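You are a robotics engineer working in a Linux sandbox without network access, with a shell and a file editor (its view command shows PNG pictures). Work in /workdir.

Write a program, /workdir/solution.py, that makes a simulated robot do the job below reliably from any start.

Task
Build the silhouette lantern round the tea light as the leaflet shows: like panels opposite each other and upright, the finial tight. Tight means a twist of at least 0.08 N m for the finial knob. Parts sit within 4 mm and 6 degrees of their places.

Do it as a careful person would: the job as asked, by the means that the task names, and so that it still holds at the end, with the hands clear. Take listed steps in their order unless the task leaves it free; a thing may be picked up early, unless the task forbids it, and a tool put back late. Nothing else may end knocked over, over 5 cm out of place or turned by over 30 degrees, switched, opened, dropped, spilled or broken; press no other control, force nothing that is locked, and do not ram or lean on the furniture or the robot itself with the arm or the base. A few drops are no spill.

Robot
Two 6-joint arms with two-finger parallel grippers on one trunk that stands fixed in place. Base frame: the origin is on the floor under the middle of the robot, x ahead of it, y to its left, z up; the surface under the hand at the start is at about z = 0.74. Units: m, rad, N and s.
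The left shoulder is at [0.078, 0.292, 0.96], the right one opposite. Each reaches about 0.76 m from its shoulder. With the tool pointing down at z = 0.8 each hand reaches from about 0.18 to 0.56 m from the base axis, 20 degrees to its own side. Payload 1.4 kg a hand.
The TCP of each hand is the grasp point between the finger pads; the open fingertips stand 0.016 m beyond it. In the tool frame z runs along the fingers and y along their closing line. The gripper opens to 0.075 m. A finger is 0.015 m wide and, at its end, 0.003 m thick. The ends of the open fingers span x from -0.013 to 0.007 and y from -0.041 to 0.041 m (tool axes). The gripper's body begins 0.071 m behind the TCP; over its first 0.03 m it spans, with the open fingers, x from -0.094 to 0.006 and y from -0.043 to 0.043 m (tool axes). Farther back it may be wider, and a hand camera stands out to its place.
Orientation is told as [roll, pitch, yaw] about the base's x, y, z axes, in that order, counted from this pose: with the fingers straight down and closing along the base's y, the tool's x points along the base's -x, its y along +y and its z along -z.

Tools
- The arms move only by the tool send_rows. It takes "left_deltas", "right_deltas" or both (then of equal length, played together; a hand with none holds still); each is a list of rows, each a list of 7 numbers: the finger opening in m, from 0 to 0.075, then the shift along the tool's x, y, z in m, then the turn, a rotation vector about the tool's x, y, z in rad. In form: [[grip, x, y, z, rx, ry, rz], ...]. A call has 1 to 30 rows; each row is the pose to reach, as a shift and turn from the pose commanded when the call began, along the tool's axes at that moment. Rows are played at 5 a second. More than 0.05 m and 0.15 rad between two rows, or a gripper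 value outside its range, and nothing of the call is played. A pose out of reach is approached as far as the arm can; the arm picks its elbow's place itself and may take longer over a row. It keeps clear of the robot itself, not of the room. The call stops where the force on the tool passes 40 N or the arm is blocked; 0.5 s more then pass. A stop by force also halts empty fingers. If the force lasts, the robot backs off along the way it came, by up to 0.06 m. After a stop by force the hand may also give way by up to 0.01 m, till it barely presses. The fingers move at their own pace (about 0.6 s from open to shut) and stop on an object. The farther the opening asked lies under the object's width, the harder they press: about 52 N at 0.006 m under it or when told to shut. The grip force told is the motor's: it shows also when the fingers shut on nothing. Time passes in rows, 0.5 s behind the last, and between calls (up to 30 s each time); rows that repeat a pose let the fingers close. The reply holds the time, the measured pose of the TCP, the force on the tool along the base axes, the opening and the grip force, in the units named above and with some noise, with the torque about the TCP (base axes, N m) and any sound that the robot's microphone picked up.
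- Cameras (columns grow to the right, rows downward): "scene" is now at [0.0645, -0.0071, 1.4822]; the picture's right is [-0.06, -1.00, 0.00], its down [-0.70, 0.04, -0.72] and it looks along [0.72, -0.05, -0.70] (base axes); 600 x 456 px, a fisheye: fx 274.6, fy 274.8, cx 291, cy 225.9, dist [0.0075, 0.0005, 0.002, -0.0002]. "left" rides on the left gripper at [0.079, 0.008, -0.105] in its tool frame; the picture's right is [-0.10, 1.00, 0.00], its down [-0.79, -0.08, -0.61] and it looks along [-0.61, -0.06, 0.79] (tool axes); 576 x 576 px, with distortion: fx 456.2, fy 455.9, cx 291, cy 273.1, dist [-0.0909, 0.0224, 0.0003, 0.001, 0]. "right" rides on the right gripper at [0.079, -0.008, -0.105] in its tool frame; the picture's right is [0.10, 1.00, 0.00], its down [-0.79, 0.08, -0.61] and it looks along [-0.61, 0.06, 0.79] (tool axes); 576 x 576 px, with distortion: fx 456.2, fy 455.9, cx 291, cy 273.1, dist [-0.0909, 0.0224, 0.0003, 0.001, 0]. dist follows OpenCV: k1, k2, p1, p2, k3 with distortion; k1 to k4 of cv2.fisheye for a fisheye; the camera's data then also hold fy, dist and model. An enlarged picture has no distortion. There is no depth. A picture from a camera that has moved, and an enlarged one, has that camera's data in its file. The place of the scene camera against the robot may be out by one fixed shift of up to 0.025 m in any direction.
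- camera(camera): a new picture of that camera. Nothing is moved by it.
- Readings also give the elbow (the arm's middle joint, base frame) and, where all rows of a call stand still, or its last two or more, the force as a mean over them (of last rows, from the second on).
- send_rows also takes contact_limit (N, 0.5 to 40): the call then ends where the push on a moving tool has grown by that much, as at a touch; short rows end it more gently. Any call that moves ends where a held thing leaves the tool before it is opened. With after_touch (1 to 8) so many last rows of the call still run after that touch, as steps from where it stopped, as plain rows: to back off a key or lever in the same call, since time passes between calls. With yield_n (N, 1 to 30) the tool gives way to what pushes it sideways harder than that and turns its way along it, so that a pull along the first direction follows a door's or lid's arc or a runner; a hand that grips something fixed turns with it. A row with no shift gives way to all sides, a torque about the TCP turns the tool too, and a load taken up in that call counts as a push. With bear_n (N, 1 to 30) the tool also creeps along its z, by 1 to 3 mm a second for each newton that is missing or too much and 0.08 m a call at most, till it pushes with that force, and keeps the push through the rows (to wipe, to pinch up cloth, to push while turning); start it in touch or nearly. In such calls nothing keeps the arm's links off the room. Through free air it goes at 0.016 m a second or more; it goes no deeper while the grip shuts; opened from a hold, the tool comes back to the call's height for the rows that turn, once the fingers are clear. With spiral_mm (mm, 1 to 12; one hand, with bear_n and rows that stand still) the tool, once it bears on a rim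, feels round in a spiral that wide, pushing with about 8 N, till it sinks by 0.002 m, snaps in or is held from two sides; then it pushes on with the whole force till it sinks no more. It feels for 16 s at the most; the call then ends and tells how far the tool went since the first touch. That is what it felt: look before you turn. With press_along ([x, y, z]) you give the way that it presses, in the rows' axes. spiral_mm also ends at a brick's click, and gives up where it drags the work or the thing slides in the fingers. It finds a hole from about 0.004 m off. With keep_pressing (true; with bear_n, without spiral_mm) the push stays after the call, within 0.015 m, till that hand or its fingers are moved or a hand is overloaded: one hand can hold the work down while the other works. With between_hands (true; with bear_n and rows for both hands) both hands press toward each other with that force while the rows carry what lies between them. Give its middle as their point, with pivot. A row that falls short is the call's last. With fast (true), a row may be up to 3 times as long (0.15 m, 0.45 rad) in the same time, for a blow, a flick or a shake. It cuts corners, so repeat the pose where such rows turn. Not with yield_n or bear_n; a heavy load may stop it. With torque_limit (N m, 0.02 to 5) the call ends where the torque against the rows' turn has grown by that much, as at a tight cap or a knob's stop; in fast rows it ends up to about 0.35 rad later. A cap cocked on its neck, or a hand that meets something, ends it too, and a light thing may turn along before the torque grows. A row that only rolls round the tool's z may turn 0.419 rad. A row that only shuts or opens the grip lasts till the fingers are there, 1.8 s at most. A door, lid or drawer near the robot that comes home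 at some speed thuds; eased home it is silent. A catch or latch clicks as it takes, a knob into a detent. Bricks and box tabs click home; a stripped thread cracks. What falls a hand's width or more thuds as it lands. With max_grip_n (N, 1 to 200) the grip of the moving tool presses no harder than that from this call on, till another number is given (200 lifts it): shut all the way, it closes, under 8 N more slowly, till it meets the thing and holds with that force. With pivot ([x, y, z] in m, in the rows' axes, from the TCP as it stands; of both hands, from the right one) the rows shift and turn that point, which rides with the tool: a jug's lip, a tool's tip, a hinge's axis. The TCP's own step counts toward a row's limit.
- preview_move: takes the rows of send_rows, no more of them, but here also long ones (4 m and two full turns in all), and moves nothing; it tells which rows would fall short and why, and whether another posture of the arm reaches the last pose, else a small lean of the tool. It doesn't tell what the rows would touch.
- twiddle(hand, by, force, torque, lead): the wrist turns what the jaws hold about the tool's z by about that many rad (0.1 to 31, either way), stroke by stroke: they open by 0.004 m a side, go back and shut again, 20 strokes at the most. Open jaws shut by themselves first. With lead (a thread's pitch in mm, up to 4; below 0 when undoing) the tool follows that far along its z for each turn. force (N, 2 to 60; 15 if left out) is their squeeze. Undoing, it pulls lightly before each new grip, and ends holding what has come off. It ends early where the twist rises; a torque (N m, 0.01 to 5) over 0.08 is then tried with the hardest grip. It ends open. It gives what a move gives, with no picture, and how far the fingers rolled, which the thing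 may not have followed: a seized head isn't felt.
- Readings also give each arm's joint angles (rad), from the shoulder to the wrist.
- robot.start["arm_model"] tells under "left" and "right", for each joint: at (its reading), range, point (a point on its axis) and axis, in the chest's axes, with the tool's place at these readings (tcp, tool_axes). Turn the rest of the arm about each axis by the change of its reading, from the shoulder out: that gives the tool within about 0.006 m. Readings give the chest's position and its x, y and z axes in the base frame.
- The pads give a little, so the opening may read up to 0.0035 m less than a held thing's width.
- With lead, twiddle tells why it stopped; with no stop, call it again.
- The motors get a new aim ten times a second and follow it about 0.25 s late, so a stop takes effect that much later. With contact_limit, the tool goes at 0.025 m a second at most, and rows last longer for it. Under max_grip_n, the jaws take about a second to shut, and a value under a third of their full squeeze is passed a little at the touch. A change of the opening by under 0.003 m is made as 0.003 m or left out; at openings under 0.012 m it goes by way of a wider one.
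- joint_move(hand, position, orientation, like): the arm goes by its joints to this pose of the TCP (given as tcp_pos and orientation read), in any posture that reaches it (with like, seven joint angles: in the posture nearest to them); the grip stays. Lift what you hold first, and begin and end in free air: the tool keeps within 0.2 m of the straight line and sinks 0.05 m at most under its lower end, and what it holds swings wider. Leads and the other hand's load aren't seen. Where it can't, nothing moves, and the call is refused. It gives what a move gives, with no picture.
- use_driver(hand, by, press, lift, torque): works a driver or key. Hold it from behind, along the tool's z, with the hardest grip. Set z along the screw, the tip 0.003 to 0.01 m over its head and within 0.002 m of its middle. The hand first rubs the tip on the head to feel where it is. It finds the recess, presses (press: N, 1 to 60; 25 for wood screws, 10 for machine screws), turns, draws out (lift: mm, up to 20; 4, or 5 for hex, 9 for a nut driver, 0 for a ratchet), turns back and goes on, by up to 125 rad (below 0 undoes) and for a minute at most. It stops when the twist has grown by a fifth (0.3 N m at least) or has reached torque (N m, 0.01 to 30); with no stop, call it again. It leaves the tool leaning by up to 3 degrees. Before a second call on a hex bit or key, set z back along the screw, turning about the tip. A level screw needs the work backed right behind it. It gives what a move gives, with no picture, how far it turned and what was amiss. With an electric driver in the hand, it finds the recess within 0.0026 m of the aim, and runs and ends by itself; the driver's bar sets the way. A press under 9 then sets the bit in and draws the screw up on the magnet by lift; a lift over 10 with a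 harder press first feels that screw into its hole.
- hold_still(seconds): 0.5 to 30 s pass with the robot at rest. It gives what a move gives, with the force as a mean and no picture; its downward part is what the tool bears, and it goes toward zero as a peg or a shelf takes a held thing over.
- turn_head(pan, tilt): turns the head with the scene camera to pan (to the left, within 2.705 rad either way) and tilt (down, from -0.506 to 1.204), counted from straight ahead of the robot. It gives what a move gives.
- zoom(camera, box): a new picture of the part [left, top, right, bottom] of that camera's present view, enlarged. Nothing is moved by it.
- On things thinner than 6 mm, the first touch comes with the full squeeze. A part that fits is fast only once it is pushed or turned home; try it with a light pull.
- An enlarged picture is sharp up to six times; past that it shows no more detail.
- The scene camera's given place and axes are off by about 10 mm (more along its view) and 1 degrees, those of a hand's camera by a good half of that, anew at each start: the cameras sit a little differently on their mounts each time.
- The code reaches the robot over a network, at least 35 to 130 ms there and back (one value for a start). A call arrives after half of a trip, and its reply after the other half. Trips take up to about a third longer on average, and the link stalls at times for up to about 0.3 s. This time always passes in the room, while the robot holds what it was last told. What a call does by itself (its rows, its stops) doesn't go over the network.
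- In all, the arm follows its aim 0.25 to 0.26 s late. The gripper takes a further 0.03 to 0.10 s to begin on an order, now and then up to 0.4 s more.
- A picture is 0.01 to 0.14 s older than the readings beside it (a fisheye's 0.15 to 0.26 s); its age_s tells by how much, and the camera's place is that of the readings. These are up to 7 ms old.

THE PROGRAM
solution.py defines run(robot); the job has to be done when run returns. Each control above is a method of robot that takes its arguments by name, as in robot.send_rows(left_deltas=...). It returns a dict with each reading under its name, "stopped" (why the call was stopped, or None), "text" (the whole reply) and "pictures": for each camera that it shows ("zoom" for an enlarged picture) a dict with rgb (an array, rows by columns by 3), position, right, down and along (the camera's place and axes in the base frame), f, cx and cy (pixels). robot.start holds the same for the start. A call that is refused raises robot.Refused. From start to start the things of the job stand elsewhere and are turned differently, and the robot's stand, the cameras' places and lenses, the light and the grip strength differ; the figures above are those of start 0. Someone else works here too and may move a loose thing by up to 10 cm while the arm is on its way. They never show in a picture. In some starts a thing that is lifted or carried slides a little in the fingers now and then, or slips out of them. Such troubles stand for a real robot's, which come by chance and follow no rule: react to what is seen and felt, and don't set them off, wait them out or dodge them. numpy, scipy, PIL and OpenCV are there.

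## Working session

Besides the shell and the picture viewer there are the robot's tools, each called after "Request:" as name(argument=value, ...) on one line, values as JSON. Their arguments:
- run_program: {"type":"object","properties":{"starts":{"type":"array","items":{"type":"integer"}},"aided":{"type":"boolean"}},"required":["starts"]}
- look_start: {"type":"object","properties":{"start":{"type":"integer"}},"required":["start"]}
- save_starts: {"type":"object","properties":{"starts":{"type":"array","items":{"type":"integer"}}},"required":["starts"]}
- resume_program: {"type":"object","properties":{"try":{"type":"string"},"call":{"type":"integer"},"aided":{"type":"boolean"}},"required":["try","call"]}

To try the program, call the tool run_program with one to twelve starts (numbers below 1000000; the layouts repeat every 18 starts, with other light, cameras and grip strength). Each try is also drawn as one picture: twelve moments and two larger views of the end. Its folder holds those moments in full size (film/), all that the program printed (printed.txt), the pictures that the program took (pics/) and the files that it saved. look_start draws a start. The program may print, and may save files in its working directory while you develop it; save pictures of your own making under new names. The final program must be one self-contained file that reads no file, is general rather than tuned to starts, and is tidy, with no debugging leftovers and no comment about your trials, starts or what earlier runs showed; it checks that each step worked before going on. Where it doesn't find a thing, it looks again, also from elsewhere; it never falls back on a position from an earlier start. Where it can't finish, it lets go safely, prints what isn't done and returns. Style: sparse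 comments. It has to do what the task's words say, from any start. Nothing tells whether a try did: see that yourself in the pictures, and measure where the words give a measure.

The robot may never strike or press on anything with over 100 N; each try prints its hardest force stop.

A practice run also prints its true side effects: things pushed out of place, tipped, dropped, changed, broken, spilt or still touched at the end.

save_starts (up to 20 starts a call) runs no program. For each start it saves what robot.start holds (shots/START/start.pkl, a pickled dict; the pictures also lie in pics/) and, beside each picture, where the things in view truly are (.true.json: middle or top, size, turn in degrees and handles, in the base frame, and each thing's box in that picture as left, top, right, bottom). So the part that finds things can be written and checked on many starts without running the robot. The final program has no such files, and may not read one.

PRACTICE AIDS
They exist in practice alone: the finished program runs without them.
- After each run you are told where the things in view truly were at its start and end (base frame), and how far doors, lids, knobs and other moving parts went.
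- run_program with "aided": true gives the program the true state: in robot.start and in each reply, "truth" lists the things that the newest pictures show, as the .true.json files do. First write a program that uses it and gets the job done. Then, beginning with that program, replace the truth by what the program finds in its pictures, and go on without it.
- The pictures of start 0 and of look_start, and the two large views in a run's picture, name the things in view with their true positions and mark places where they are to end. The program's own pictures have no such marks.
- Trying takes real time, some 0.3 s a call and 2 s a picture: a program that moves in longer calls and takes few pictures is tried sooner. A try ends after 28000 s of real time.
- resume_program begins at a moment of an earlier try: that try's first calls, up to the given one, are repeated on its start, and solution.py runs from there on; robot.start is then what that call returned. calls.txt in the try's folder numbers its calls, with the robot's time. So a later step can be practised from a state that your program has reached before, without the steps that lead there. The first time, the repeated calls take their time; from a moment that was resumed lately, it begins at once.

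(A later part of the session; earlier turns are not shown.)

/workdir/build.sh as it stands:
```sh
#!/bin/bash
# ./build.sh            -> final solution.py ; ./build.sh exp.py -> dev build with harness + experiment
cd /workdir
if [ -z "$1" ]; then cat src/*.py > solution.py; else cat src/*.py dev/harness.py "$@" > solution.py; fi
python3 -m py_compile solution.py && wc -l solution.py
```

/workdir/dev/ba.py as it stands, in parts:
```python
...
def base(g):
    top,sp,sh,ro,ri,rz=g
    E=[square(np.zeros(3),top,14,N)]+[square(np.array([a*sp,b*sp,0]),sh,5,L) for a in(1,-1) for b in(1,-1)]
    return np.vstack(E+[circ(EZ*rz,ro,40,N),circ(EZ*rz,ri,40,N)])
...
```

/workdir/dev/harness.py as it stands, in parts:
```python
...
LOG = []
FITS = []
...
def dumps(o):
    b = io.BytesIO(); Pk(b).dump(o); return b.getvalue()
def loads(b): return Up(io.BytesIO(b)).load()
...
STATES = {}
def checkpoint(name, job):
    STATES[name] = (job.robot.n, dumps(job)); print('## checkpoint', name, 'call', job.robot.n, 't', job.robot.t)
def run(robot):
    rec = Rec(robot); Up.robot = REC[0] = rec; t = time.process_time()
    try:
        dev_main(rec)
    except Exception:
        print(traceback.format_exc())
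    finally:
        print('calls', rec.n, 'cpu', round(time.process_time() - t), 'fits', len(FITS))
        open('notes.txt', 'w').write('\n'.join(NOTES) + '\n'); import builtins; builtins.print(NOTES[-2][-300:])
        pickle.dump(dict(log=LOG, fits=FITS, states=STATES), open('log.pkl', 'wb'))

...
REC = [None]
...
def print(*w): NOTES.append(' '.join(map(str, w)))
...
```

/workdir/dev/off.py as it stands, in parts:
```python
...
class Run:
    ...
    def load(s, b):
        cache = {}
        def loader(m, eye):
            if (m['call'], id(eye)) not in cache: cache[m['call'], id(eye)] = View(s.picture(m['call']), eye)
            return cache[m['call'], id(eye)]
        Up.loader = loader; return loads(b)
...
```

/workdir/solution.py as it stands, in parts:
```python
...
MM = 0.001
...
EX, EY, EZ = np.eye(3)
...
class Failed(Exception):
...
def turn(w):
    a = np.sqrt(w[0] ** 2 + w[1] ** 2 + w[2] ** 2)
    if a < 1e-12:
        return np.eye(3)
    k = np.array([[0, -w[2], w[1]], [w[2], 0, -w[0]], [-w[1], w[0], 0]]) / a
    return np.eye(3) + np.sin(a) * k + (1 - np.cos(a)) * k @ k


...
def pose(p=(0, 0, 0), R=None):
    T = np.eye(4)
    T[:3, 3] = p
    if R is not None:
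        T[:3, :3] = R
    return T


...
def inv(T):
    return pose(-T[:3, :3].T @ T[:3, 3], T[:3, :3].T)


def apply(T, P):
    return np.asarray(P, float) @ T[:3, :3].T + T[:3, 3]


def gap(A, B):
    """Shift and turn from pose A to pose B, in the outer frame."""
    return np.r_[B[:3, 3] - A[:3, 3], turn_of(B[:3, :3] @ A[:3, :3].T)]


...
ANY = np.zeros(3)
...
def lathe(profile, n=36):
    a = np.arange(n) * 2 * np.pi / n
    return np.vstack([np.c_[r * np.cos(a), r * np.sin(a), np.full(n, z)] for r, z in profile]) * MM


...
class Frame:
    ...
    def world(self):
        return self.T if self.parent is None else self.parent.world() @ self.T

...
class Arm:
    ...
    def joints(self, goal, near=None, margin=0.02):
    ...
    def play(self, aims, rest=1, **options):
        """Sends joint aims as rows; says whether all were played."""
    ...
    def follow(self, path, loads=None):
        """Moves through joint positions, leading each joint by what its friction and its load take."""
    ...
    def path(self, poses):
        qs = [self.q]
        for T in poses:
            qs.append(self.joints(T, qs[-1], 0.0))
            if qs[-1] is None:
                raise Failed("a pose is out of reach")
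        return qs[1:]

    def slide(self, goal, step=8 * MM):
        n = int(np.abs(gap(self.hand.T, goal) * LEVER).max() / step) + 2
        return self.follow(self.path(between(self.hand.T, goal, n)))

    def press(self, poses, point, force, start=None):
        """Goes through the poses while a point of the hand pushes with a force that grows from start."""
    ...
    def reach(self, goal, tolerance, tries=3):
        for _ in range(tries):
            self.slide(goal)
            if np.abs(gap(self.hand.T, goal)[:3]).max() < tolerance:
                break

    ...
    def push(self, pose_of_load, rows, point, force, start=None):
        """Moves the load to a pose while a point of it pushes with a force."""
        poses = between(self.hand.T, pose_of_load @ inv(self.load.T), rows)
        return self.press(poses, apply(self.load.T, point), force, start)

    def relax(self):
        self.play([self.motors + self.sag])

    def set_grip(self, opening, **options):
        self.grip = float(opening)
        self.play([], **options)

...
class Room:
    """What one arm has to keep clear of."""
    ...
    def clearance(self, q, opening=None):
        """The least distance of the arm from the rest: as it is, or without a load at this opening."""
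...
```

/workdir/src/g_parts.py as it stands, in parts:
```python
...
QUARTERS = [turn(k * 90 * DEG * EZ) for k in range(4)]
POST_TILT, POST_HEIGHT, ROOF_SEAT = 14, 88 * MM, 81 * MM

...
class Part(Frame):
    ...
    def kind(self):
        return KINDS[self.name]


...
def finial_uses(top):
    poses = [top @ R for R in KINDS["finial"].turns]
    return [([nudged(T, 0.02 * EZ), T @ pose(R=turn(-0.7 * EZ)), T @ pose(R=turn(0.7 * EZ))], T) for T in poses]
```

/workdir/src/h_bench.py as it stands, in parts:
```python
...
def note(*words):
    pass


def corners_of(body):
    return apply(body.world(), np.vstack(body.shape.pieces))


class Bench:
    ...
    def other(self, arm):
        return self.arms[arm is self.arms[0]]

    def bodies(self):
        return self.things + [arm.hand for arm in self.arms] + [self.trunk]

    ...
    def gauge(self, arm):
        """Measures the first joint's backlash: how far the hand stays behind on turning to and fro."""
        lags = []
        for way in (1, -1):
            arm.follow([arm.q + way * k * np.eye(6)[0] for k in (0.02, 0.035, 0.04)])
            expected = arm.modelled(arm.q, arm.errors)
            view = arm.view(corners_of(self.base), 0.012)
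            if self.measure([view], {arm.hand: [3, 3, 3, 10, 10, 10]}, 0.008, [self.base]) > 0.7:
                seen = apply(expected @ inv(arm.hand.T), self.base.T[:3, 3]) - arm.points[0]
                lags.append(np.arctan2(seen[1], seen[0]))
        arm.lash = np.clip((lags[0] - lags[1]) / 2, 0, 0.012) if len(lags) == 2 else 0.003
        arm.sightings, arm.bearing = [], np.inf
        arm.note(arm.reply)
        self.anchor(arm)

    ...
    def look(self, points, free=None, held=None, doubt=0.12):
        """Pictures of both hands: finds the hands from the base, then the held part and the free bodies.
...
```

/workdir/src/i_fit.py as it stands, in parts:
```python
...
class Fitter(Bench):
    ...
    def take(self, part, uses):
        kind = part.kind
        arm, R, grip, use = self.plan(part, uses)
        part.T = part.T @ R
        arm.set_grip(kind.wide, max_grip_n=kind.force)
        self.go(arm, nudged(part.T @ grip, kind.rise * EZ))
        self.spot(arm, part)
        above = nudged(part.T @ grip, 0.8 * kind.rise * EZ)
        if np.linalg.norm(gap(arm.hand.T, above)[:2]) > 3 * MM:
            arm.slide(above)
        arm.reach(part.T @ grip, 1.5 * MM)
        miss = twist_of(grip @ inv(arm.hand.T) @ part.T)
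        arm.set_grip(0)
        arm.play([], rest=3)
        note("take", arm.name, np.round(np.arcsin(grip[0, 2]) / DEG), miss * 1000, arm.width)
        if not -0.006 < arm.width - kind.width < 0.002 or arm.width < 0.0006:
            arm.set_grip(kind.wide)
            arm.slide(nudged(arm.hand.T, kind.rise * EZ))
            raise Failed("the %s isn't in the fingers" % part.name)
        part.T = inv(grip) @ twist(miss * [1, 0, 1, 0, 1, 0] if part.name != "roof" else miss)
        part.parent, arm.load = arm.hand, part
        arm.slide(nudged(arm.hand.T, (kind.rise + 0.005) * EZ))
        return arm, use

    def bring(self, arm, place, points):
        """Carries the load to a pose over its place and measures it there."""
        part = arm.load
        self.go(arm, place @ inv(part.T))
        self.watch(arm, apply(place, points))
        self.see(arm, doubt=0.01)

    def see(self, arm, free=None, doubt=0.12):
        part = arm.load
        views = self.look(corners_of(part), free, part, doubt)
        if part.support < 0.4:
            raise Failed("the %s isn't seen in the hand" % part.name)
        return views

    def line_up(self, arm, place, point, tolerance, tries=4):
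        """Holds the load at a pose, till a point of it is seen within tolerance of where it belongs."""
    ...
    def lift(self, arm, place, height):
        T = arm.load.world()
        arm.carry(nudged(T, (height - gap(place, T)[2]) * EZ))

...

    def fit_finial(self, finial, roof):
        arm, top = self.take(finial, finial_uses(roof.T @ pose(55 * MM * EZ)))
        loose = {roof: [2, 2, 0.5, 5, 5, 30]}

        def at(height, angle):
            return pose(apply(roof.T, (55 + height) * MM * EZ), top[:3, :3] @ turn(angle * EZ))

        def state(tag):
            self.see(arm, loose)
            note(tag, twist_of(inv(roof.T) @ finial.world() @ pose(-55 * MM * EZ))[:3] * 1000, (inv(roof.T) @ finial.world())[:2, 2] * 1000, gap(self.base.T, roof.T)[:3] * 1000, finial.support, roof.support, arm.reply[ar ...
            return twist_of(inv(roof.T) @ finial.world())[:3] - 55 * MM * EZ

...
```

View /tmp/a.png

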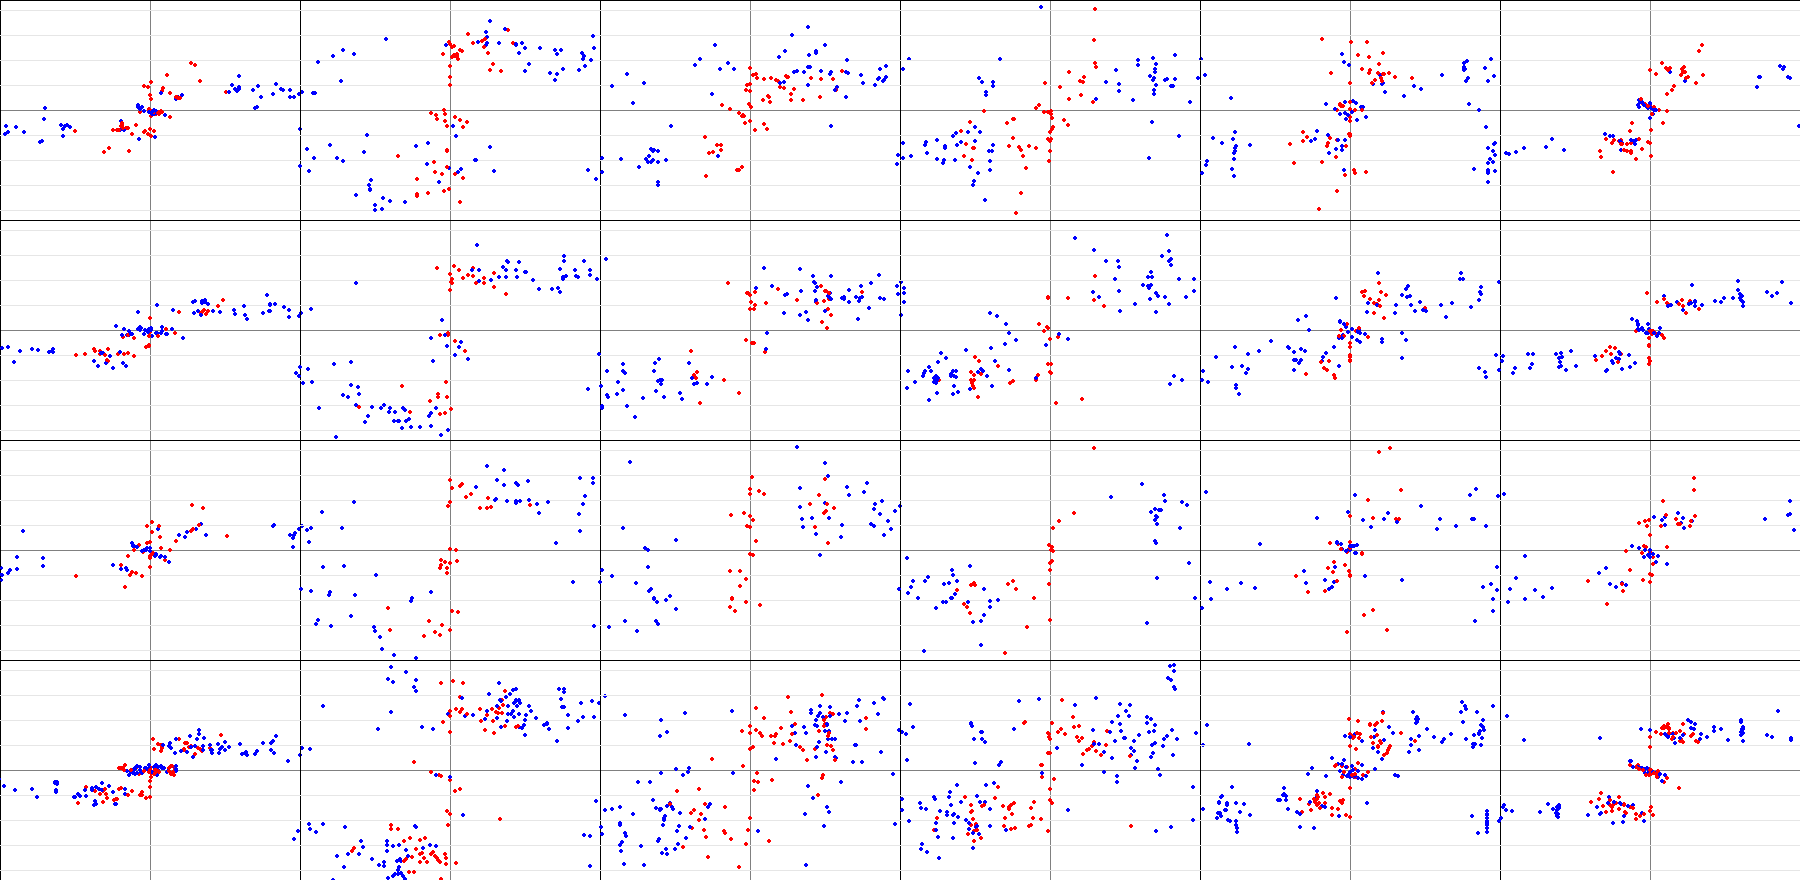

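```bash
cd /workdir
python3 - <<'EOF'
def sub(f,a,b,n=1):
    s=open(f).read(); assert s.count(a)>=1,(f,a); open(f,'w').write(s.replace(a,b,n))
sub('src/h_bench.py',"lags.append(np.arctan2(seen[1], seen[0]))","lags.append(np.arctan2(seen[1], seen[0]) * arm.axes[0, 2])")
s=open('src/i_fit.py').read()
a=s.index("    def fit_finial(self")
s=s[:a]+'''    def start_finial(self, finial, roof):
        """Sets the finial on the stud and gives it a first turn; tells the arm and the hand's poses in a stroke."""
        arm, top = self.take(finial, finial_uses(roof.T @ pose(STUD_TOP * EZ)))
        loose, grip = {roof: [2, 2, 0.5, 5, 5, 30]}, inv(finial.T)

        def at(height, angle):
            return pose(apply(roof.T, (STUD_TOP + height * MM) * EZ), top[:3, :3] @ turn(angle * EZ))

        def seated(tag):
            self.see(arm, loose)
            miss = apply(inv(roof.T), finial.world()[:3, 3]) - STUD_TOP * EZ
            note(tag, miss * 1000, gap(self.base.T, roof.T) * 1000, finial.support, roof.support)
            return np.linalg.norm(miss[:2]) < 1.1 * MM and miss[2] < -0.4 * MM

        for _ in range(8):
            self.bring(arm, at(15, 0.7), lathe([(11, -20), (11, 0), (13, 15)], 6))
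            self.see(arm, loose)
            self.line_up(arm, at(3.5, 0.7), ANY, 0.7 * MM)
            arm.push(at(-3, 0.7), 4, ANY, -EZ, ANY)
            if seated("down"):
                arm.press([at(-1.5, a) @ inv(finial.T) for a in np.linspace(0.7, -0.7, 13)[1:]], finial.T[:3, 3], -2 * EZ)
                if seated("turned"):
                    arm.relax()
                    finial.T, finial.parent, arm.load = pose((STUD_TOP - 1.2 * MM) * EZ), roof, None
                    arm.set_grip(finial.kind.wide)
                    return arm, top[:3, :3]
            self.lift(arm, at(0, 0), 0.015)
        raise Failed("the finial doesn't go on the stud")

    def fit_finial(self, finial, roof):
        arm, R = self.start_finial(finial, roof)
        grip = arm.held_by
        free = {roof: [2, 2, 0.5, 5, 5, 30], finial: [0.3, 0.3, 0.6, 1, 1, 0.1]}

        def hand(angle, centre):
            return pose(centre, R @ turn(angle * EZ)) @ grip

        room, ends = Room(arm, [b for b in self.bodies() if b not in (finial, roof)], self.other(arm)), []
        for way in (1, -1):
            angle = 0.0
            while abs(angle) < 1.45:
                q = arm.joints(hand(angle + 0.1 * way, finial.world()[:3, 3]), margin=0.1)
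                if q is None or room.clearance(q) < 0.025:
                    break
                angle += 0.1 * way
            ends.append(angle)
        note("ends", *ends)
        angle = -0.7
        for stroke in range(40):
            centre = finial.world()[:3, 3]
            arm.follow(arm.path([hand(a, centre) for a in np.linspace(angle, ends[0], 18)[1:]]))
            for _ in range(4):
                self.look(np.r_[corners_of(finial), corners_of(roof)], free)
                miss = gap(arm.hand.T, hand(ends[0], finial.world()[:3, 3]))[:3]
                note("regrip", miss * 1000, (finial.T[:3, 3] - STUD_TOP * EZ) * 1000, gap(self.base.T, roof.T) * 1000, finial.support, roof.support)
                if np.abs(miss).max() < 2.2 * MM:
                    break
                arm.slide(hand(ends[0], finial.world()[:3, 3]))
            if finial.T[2, 3] - STUD_TOP < -5.1 * MM:
                return arm, hand, ends, free
            arm.set_grip(0)
            held = inv(arm.hand.T) @ pose(finial.world()[:3, 3], R @ turn(ends[0] * EZ))
            centre = np.r_[self.base.T[:2, 3], finial.world()[2, 3]]
            poses = [pose(centre, R @ turn(a * EZ)) @ inv(held) for a in np.linspace(*ends, 24)[1:]]
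            arm.press(poses, held[:3, 3], -EZ)
            note("stroke", arm.width, arm.reply[arm.name + "_moment"])
            angle = ends[1]
            arm.relax()
            arm.set_grip(finial.kind.wide)
'''
s=s.replace("part.parent, arm.load = arm.hand, part\n","part.parent, arm.load, arm.held_by = arm.hand, part, grip\n")
s=s.replace("        loose, grip = {roof: [2, 2, 0.5, 5, 5, 30]}, inv(finial.T)","        loose = {roof: [2, 2, 0.5, 5, 5, 30]}")
open('src/i_fit.py','w').write(s)
sub('src/g_parts.py',"POST_TILT, POST_HEIGHT, ROOF_SEAT = 14, 88 * MM, 81 * MM","POST_TILT, ROOF_SEAT, STUD_TOP = 14, 81 * MM, 55 * MM")
s=open('dev/harness.py').read()
s+='''
def restore(robot):
    n, b = pickle.loads(zlib.decompress(base64.b64decode(STATE))); robot.n = n
    return loads(b)
FOLLOWS = []
_follow = Arm.follow
def _logged_follow(s, path, loads=None):
    before = s.q, s.motors, s.sag, s.drag; done = _follow(s, path, loads)
    FOLLOWS.append((REC[0].n, s.name, loads is not None, np.array(path), *before, s.aim, s.q, s.motors, s.load is not None)); return done
Arm.follow = _logged_follow
'''
s=s.replace("dict(log=LOG, fits=FITS, states=STATES)","dict(log=LOG, fits=FITS, states=STATES, follows=FOLLOWS)")
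open('dev/harness.py','w').write(s)
EOF
cat > dev/resume.py <<'EOF'
import sys,pickle,glob,base64,zlib,os
d=sorted(glob.glob('/workdir/runs/'+sys.argv[1]+'*'))[-1]
S=pickle.load(open(d+'/log.pkl','rb'))['states']
if len(sys.argv)<4: print({k:v[0] for k,v in S.items()}); sys.exit()
open('/tmp/state.py','w').write('STATE = %r\n'%base64.b64encode(zlib.compress(pickle.dumps(S[sys.argv[2]]))))
os.system('/workdir/build.sh /tmp/state.py '+' '.join(sys.argv[3:])); print(os.path.basename(d),'call',S[sys.argv[2]][0])
EOF
cat > dev/exp9.py <<'EOF'
def dev_main(robot):
    job = restore(robot); finial, roof = job.finial, job.roof
    arm, hand, ends, free = job.fit_finial(finial, roof)
    checkpoint('near', job)
    def truth():
        job.look(np.r_[corners_of(finial), corners_of(roof)], free)
        t = {t['name']: t for t in robot.truth}
        return t.get('finial knob', {}).get('yaw'), t.get('finial knob', {}).get('centre'), t.get('lantern roof', {}).get('yaw'), t.get('lantern roof', {}).get('centre'), (finial.T[2, 3] - STUD_TOP) * 1000, gap(job.base.T, roof.T)[5]
    print([t for t in robot.truth if 'finial' in t['name']])
    for force in (4, 4, 4, 4, 8, 15, 30, 55):
        centre = np.r_[job.base.T[:2, 3], finial.world()[2, 3]]
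        arm.set_grip(0, max_grip_n=force); arm.play([], rest=4)
        A = np.arange(ends[0], ends[1], -.3)
        for a, b in zip(A, A[1:]):
            arm.press([hand(x, centre) for x in np.linspace(a, b, 7)[1:]], ANY, -EZ)
            note(force, b, arm.reply[arm.name + '_grasp_force'], arm.reply[arm.name + '_moment'], (arm.aim - arm.motors) * 1000)
        note('  truth', *truth())
        arm.relax(); arm.set_grip(finial.kind.wide)
        arm.follow(arm.path([hand(a, centre) for a in np.linspace(b, ends[0], 18)[1:]]))
        note('  free', *truth())
        arm.reach(hand(ends[0], finial.world()[:3, 3]), 1.5 * MM)
EOF
python3 dev/resume.py 013_start0 10 dev/exp9.py; head -3 runs/013_start0/calls.txt; sed -n '478,481p' runs/013_start0/calls.txt | cut -c1-150
```

```text
1548 solution.py
013_start0 call 479
1 1.4 s joint_move
2 2.5 s send_rows
3 3.7 s send_rows
478 647.7 s zoom
479 647.8 s zoom
480 651.3 s send_rows
481 654.1 s send_rows
```

Request:
resume_program(try="013_start0", call=479, aided=true)

```text
start 0: the program ran to its end; ended at 1204 s after 304 calls; force stops 0; side effects: none; picture: runs/014_start0/film.png
truly, at the start (base frame, m): battery tea light middle [0.37, 0.319, 0.766], turned 70.0 degrees; corner post middle [0.427, 0.297, 0.803], turned -90.0 degrees; corner post middle [0.427, 0.252, 0.803], turned -90.0 degrees; corner post middle [0.427, 0.207, 0.803], turned -90.0 degrees; corner post middle [0.427, 0.162, 0.803], turned -90.0 degrees; fir tree panel middle [0.455, -0.12, 0.792], turned -90.0 degrees; butterfly panel middle [0.455, -0.22, 0.792], turned -90.0 degrees; fir tree panel middle [0.365, -0.22, 0.792], turned -90.0 degrees; butterfly panel middle [0.365, -0.12, 0.792], turned -90.0 degrees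; lantern roof middle [0.279, -0.175, 0.776], turned 60.0 degrees; finial knob middle [0.251, 0.195, 0.764], turned 125.0 degrees; lantern base middle [0.372, 0.03, 0.765], turned -90.0 degrees; green job board middle [0.342, 0.03, 0.756], turned -90.0 degrees; pendant box middle [0.372, -0.66, 0.749], turned -86.0 degrees; wax tin middle [0.462, -0.66, 0.748], turned -90.0 degrees; lantern leaflet middle [0.639, 0.001, 0.873], turned -82.0 degrees
truly, at the end (base frame, m): battery tea light middle [0.38, 0.039, 0.792], turned -145.0 degrees; corner post middle [0.34, 0.008, 0.809], turned 172.0 degrees; corner post middle [0.411, 0.0, 0.809], turned 172.0 degrees; corner post middle [0.348, 0.08, 0.809], turned 173.0 degrees; corner post middle [0.42, 0.071, 0.809], turned 173.0 degrees; fir tree panel middle [0.375, 0.004, 0.818], turned 172.0 degrees; butterfly panel middle [0.344, 0.044, 0.818], turned 82.0 degrees; lantern roof middle [0.379, 0.04, 0.883], turned -8.0 degrees; finial knob middle [0.379, 0.04, 0.92], turned 84.0 degrees; lantern base middle [0.38, 0.04, 0.765], turned 173.0 degrees; green job board middle [0.342, 0.03, 0.756], turned -90.0 degrees; lantern leaflet middle [0.639, 0.001, 0.873], turned -82.0 degrees
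 781 f78   free 84.0 [0.379, 0.04, 0.92] -8.0 [0.379, 0.04, 0.883] -6.96 -0.08
```

```bash
cd /workdir; cut -c1-190 runs/014_start0/notes.txt | sed 's/  */ /g'
```

```text
 482 f1 spot finial 0.81 [-0.5 -2.9 -0.8 -3.4 1.4 -0. ]
 488 f1 take left 10.0 [ 2.3 1.1 0.6 2.2 -4.5 -0. ] 0.025
 494 f2 watch 45 0.73 0.93
 501 f8 line up [-1. -0.1 -1.5] [ 2.3 14. -4.4] 0.82
 504 f10 line up [ 0.2 -0.7 -4.5] [ 1.4 -0.4 -0.9] 0.82
 507 f12 line up [-0. 0.4 -4.4] [-0.9 4.4 2.7] 0.84
 510 f14 line up [-0.2 0.7 -1.9] [ 6.3 -1.2 -2.6] 0.81
 513 f16 down [-0.05 -0.05 -0.97] [-0.8 0.3 81.4 1.3 2.5 8.3] 0.85 0.8
 516 f18 turned [ 0. 0.1 -1.3] [ 0.1 -0.3 81.4 -3.8 0.1 -29.5] 0.8 0.79
 518 f18 ends 1.5 -1.5
 521 f20 regrip [-2.8 3.8 -1. ] [-0. 0. -1.2] [ 0.4 0.8 81.1 -2.7 1.8 -18.8] 0.81 0.79
 524 f22 regrip [0.58 0.76 0.95] [ 0. 0.1 -1.2] [ 0.4 0.9 81. -4.1 1.2 -20.1] 0.8 0.79
 527 f22 stroke 0.0248 [-0.07, -0.16, 0.08]
 533 f24 regrip [-0. 0.4 -5.3] [ 0. 0.1 -1.7] [ 0.8 1.1 81.1 -2.9 2. -29. ] 0.79 0.79
 536 f26 regrip [-0.7 0.6 -5. ] [-0. 0.1 -1.7] [ 0.9 1.2 81.1 -3.5 1.7 -29.1] 0.79 0.81
 539 f28 regrip [-0.2 0.2 -1.8] [-0. 0. -1.7] [ 0.8 1.2 81.1 -3.7 1.4 -29. ] 0.78 0.81
 542 f28 stroke 0.025 [-0.02, -0.08, 0.08]
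 548 f30 regrip [ 1. 0.3 -1.1] [ 0. 0.1 -2.2] [ 0.2 0.9 81.1 -2.4 1.4 -28.4] 0.8 0.8
 551 f30 stroke 0.0248 [0.02, -0.05, 0.06]
 557 f32 regrip [ 0.2 0.5 -2.3] [ 0. 0.1 -2.7] [ 0.6 0.6 81.2 -2.7 1.2 -32.4] 0.78 0.8
 560 f34 regrip [ 0.9 -1.2 -0.6] [ 0. 0. -2.7] [ 0.6 0.4 81.2 -1.6 1.5 -32.2] 0.81 0.81
 563 f34 stroke 0.025 [-0.05, -0.09, 0.05]
 569 f36 regrip [-0.7 2.2 -0.5] [-0. 0. -3.1] [ 0.4 1.2 81.1 -3.5 1.7 -31.4] 0.79 0.83
 572 f36 stroke 0.0248 [0.08, 0.07, 0.06]
 578 f38 regrip [-0.13 -0.76 -0.77] [ 0. 0. -3.6] [ 0.1 0.8 81.1 -3.1 0.2 -18.7] 0.79 0.8
 581 f38 stroke 0.025 [0.0, -0.05, 0.06]
 587 f40 regrip [ 1.2 -0.7 0.7] [ 0.1 0.1 -4.1] [ 0.6 0.3 81.2 -2.1 0.9 -33. ] 0.78 0.81
 590 f40 stroke 0.0248 [-0.06, -0.16, 0.05]
 596 f42 regrip [ 2. -0.5 -0.2] [ 0. 0.1 -4.6] [ 0.6 1.1 81.1 -2. 0.9 -11. ] 0.78 0.8
 599 f42 stroke 0.025 [-0.06, -0.15, 0.12]
 605 f44 regrip [-0.29 0.37 0.1 ] [-0. 0.1 -5. ] [ 0.7 1.3 81.1 -3.2 1.5 -12.5] 0.79 0.82
 608 f44 stroke 0.0248 [-0.08, -0.14, 0.07]
 614 f46 regrip [ 1.2 -0.6 -1.7] [ 0. 0. -5.5] [ 0.8 1. 81.2 -2.1 2.2 -25.1] 0.77 0.82
## checkpoint near call 614 t 918.5
[{'name': 'finial knob', 'centre': [0.372, 0.03, 0.921], 'size': [0.026, 0.026, 0.031], 'yaw': 6.0, 'tilt': 0, 'foot_top_z': [0.906, 0.937]}]
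 617 f46 4 1.2 3.5 [0.06, 0.03, 0.11] [ 8.1 30.9 -16. -17.2 -11.3 -23. ]
 618 f46 4 0.9 3.4 [0.08, 0.02, 0.1] [ 10.5 26.2 -8.6 -23.2 -5. -18.9]
 619 f46 4 0.6 2.9 [0.07, 0.0, 0.11] [ 8.4 10.2 7.2 -14.9 -8.3 -19.4]
 620 f46 4 0.3 3.0 [0.09, 0.04, 0.08] [ 8.4 29.3 -13. -14.7 -9.5 -21.2]
 621 f46 4 0.0 3.3 [0.07, 0.0, 0.12] [ 9.1 27.1 11.8 -17. -7.7 -21.3]
 622 f46 4 -0.3 3.7 [0.01, -0.06, 0.08] [ 8.4 -12.8 10.6 10.9 -10.3 -22.9]
 623 f46 4 -0.6 3.2 [0.02, -0.03, 0.09] [ 7.7 -14.4 13.1 7.9 -11.7 -23.5]
 624 f46 4 -0.9 3.6 [0.03, -0.06, 0.11] [ 6.9 -16.2 14.7 7.5 -14.8 -25.4]
 625 f46 4 -1.2 3.2 [0.01, -0.04, 0.06] [ 6.9 -16.7 12.8 9. -14.9 -23.7]
 626 f46 4 -1.5 2.6 [-0.04, -0.09, 0.09] [ 1. -19.3 16.1 4.5 -11.8 -21.7]
 628 f48 truth -159.0 [0.373, 0.03, 0.921] 88.0 [0.373, 0.03, 0.884] -6.01 -0.0345
 634 f50 free -159.0 [0.373, 0.03, 0.921] 88.0 [0.373, 0.03, 0.884] -5.92 -0.03
 638 f50 4 1.2 6.1 [0.07, -0.02, 0.1] [ 8. 5.3 -17.4 -13.1 -8.5 -18.5]
 639 f50 4 0.9 5.9 [0.05, 0.03, 0.09] [ 7.6 5.3 -16. -14.9 -12.1 -22. ]
 640 f50 4 0.6 6.2 [0.11, 0.0, 0.08] [ 8.8 4.7 -13.6 -16.2 -9.3 -20.3]
 641 f50 4 0.3 6.0 [0.05, 0.03, 0.09] [ 9.1 -14.9 9.3 -15.5 -11.6 -20.5]
 642 f50 4 0.0 6.6 [0.12, -0.02, 0.08] [ 10.3 4.7 7. -12.6 -8.3 -20.9]
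 643 f50 4 -0.3 6.5 [-0.04, -0.05, 0.07] [ 8.5 -15.1 7.1 15.2 -13.4 -22.5]
 644 f50 4 -0.6 6.8 [-0.03, -0.05, 0.07] [ 7.8 -17.7 9.4 14.6 -16. -23.9]
 645 f50 4 -0.9 6.2 [0.01, -0.04, 0.1] [ 6.7 -19. 12.1 12.6 -19.1 -22.1]
 646 f50 4 -1.2 6.3 [0.01, -0.11, 0.11] [ 8.4 -20.2 13.7 11. -14.3 -19.7]
 647 f50 4 -1.5 6.8 [-0.01, -0.1, 0.08] [ 0.8 -19.7 12.7 12.1 -14. -20.8]
 649 f52 truth 30.0 [0.373, 0.03, 0.92] 88.0 [0.373, 0.03, 0.884] -6.5 -0.0411
 655 f54 free 30.0 [0.373, 0.03, 0.92] 88.0 [0.373, 0.03, 0.884] -6.43 -0.0393
 659 f54 4 1.2 6.3 [0.06, -0.01, 0.07] [ 7.1 4.1 -13.3 -16.8 -11.3 -21.5]
 660 f54 4 0.9 6.9 [0.04, 0.03, 0.06] [ 8.7 5. -0.6 -17. -8.9 -21.6]
 661 f54 4 0.6 6.7 [0.06, 0.01, 0.11] [ 6.8 4.8 -0.5 -16.9 -10.1 -17.3]
 662 f54 4 0.3 6.4 [0.09, 0.0, 0.1] [ 9.6 4.6 10.4 -16.2 -8.5 -21.1]
 663 f54 4 0.0 6.2 [0.04, -0.01, 0.09] [ 9. -17. 13.6 -18.1 -10.2 -20.2]
 664 f54 4 -0.3 6.5 [-0.01, -0.05, 0.11] [ 7.2 -14.5 9.4 13. -15.1 -23.7]
 665 f54 4 -0.6 6.6 [-0.04, -0.06, 0.12] [ 7.2 -16.1 12. 11. -16.4 -24.6]
 666 f54 4 -0.9 6.8 [-0.01, -0.13, 0.09] [ 8.3 -16.7 13.4 9. -15.2 -18.6]
 667 f54 4 -1.2 6.5 [0.01, -0.05, 0.06] [ 7.9 -18.5 14. 10.4 -16.2 -22.4]
 668 f54 4 -1.5 6.0 [0.03, -0.09, 0.09] [ 1.2 -15.8 10.1 14.2 -13.2 -27.1]
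 670 f56 truth -139.0 [0.373, 0.03, 0.92] 88.0 [0.373, 0.03, 0.884] -6.96 -0.0416
 676 f58 free -140.0 [0.373, 0.03, 0.92] 88.0 [0.373, 0.03, 0.884] -6.93 -0.0389
 680 f58 4 1.2 6.1 [0.06, 0.01, 0.08] [ 9.8 25.2 -14.4 -15.4 -7.8 -20.8]
 681 f58 4 0.9 5.5 [0.04, 0.03, 0.14] [ 8.5 4.4 0.5 -13.8 -17.3 -27. ]
 682 f58 4 0.6 7.1 [0.06, 0.01, 0.12] [ 8.7 5.4 10. -11.6 -12.3 -28.4]
 683 f58 4 0.3 6.5 [0.03, 0.03, 0.1] [ 9.4 3.9 11. -9.6 -10.4 -24.4]
 684 f58 4 0.0 6.6 [0.0, -0.03, 0.15] [ 9. -14.2 7.3 -4.6 -10.5 -28.8]
 685 f58 4 -0.3 6.9 [-0.02, -0.06, 0.19] [ 7.6 -15.6 9.7 16.4 -12.8 -26.9]
 686 f58 4 -0.6 6.9 [0.0, -0.06, 0.14] [ 8.9 -16.9 10.7 14.6 -11.5 -29.4]
 687 f58 4 -0.9 6.2 [-0.01, -0.08, 0.14] [ 6. -16.9 9.2 16.3 -17.6 -32.4]
 688 f58 4 -1.2 6.7 [0.05, -0.07, 0.13] [ 7.7 -20.5 13.8 9.7 -15.9 -24.5]
 689 f58 4 -1.5 6.9 [0.01, -0.07, 0.15] [ 0.5 -16.7 6.4 18.1 -14.6 -30.2]
 691 f60 truth -170.0 [0.372, 0.03, 0.92] 87.0 [0.372, 0.03, 0.884] -7.02 -0.0587
 697 f62 free -169.0 [0.372, 0.03, 0.92] 87.0 [0.372, 0.03, 0.884] -6.99 -0.0452
 701 f62 8 1.2 10.6 [0.05, -0.02, 0.25] [ 7.4 23. -9. -23.1 -12.4 -36.5]
 702 f62 8 0.9 10.7 [0.05, 0.0, 0.19] [ 11.7 -15.4 14.7 -18.1 -10.3 -34.3]
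 703 f62 8 0.6 10.6 [0.04, 0.0, 0.19] [ 8.1 4.3 12.2 -12.5 -13.9 -30.6]
 704 f62 8 0.3 11.0 [0.03, 0.01, 0.19] [ 8.5 -13.9 10.1 -10.8 -12.4 -30.9]
 705 f62 8 0.0 10.7 [0.05, 0.03, 0.18] [ 8.6 -16. 13.1 -8.3 -12.6 -30.8]
 706 f62 8 -0.3 10.8 [-0.01, -0.07, 0.12] [ 8.1 -19.1 17.6 13.3 -10.1 -28.1]
 707 f62 8 -0.6 10.1 [0.0, -0.07, 0.14] [ 8.7 -17.3 13.4 11.4 -11.5 -26.2]
 708 f62 8 -0.9 10.9 [0.02, -0.03, 0.2] [ 9.2 -15.8 9.1 16.2 -12. -32. ]
 709 f62 8 -1.2 10.9 [0.01, -0.02, 0.2] [ 8.3 -17.5 11.1 14.3 -18.9 -35.1]
 710 f62 8 -1.5 9.3 [0.01, -0.04, 0.17] [ 1.1 -18.5 11.2 12.9 -14.4 -28. ]
 712 f64 truth 178.0 [0.372, 0.03, 0.92] 86.0 [0.372, 0.03, 0.884] -7.06 -0.0659
 718 f66 free 179.0 [0.372, 0.03, 0.92] 88.0 [0.372, 0.03, 0.884] -7.04 -0.038
 722 f66 15 1.2 14.5 [0.05, 0.0, 0.21] [ 8.3 24.1 -14.5 -14.9 -9.9 -27.9]
 723 f66 15 0.9 14.6 [0.04, 0.0, 0.19] [ 10. 6.5 -6. -7.4 -13.7 -34.4]
 724 f66 15 0.6 14.4 [-0.01, 0.0, 0.16] [ 10.6 23.2 -11.6 -2.3 -17.1 -38.1]
 725 f66 15 0.3 13.4 [0.04, 0.01, 0.17] [ 8. -12.9 8.4 7.5 -19.2 -35.7]
 726 f66 15 0.0 13.2 [0.11, 0.0, 0.18] [ 7.5 3.2 13.8 6.5 -11.4 -35.9]
 727 f66 15 -0.3 13.1 [-0.03, -0.04, 0.22] [ 4.6 -17.3 15.5 30.7 -10.3 -36.4]
 728 f66 15 -0.6 12.2 [0.01, -0.04, 0.18] [ 5.6 -15.1 11.7 29.6 0.4 -34.9]
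 729 f66 15 -0.9 13.9 [-0.03, -0.01, 0.16] [ 5.9 -14.4 10.1 23.1 3.9 -32.5]
 730 f66 15 -1.2 14.1 [0.02, 0.0, 0.21] [ 4.8 -16.3 14.5 14. 5.3 -30.1]
 731 f66 15 -1.5 13.8 [0.02, -0.03, 0.19] [ -6.2 -12.7 8.2 15.2 6.5 -33.2]
 733 f68 truth 178.0 [0.373, 0.031, 0.92] 86.0 [0.373, 0.031, 0.884] -7.05 -0.0644
 739 f70 free -180.0 [0.372, 0.029, 0.92] 89.0 [0.372, 0.029, 0.883] -7.04 -0.0159
 743 f70 30 1.2 30.5 [0.0, -0.02, 0.31] [ 6.6 25. -1.1 -22.4 -13.7 -46. ]
 744 f70 30 0.9 30.6 [0.06, -0.01, 0.28] [ 12.1 -13.5 11.3 -16.2 -12.5 -42.1]
 745 f70 30 0.6 31.0 [0.05, 0.02, 0.28] [ 11.8 4.7 13.8 -14.2 -13.4 -41.1]
 746 f70 30 0.3 30.3 [0.03, 0.01, 0.32] [ 11.3 -15.4 15.4 -9.8 -12.4 -42.1]
 747 f70 30 0.0 30.6 [0.02, -0.01, 0.31] [ 9. -16. 16.5 -11.2 -14.8 -48.3]
 748 f70 30 -0.3 30.9 [-0.05, -0.06, 0.31] [ 8.2 -16.5 16.9 11.7 -14.7 -45.8]
 749 f70 30 -0.6 30.7 [-0.04, -0.05, 0.31] [ 10. -13.8 11.9 13.5 -12.1 -43. ]
 750 f70 30 -0.9 30.5 [0.01, 0.01, 0.33] [ 8.4 -13.3 10.1 17. -16.2 -47. ]
 751 f70 30 -1.2 31.1 [0.02, -0.03, 0.36] [ 10.5 -14.4 11.8 16.4 -12.8 -45.5]
 752 f70 30 -1.5 30.9 [0.02, -0.02, 0.3] [ 7.9 5. 11.4 17.8 -12.3 -47.9]
 754 f72 truth 177.0 [0.372, 0.03, 0.92] 86.0 [0.372, 0.03, 0.884] -7.12 -0.0682
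 760 f74 free 179.0 [0.372, 0.03, 0.92] 87.0 [0.372, 0.03, 0.884] -7.03 -0.0411
 764 f74 55 1.2 51.6 [0.05, -0.01, 0.41] [ 8.9 22.4 -12.2 -22.8 -16.5 -57.9]
 765 f74 55 0.9 51.7 [0.12, 0.01, 0.45] [ 14.6 -15.5 10.3 -11.2 -13.1 -57.4]
 766 f74 55 0.6 52.2 [0.06, 0.02, 0.61] [ 15.6 6.4 -4.2 -8.2 -14.6 -70.9]
 767 f74 55 0.3 51.6 [0.03, 0.02, 0.58] [ 12.2 5.3 10.4 -1.6 -21. -76. ]
 768 f74 55 0.0 52.2 [0.04, -0.1, 0.82] [ 9.3 4.2 13.6 6.5 -27.1 -93. ]
 769 f74 55 -0.3 52.2 [-0.1, -0.06, 0.75] [ 14.1 -17.1 14.4 30.4 -23. -87.5]
 770 f74 55 -0.6 52.4 [-0.01, -0.06, 0.77] [ 15.8 -12.9 8.1 32.6 -18.8 -85.5]
 771 f74 55 -0.9 51.7 [-0.05, -0.06, 0.77] [ 14.9 -13.4 8.2 32.7 -20.4 -86.9]
 772 f74 55 -1.2 52.6 [-0.07, -0.17, 0.76] [ 14.9 -14.4 10. 29.4 -17. -81.5]
 773 f74 55 -1.5 51.5 [-0.04, -0.13, 0.65] [ 15.7 4.4 -12.3 23.5 -13.9 -78.1]
 775 f76 truth 81.0 [0.38, 0.039, 0.92] -11.0 [0.38, 0.039, 0.884] -7.17 -0.0734
 781 f78 free 84.0 [0.379, 0.04, 0.92] -8.0 [0.379, 0.04, 0.883] -6.96 -0.08
calls 783 cpu 23 fits 78
```

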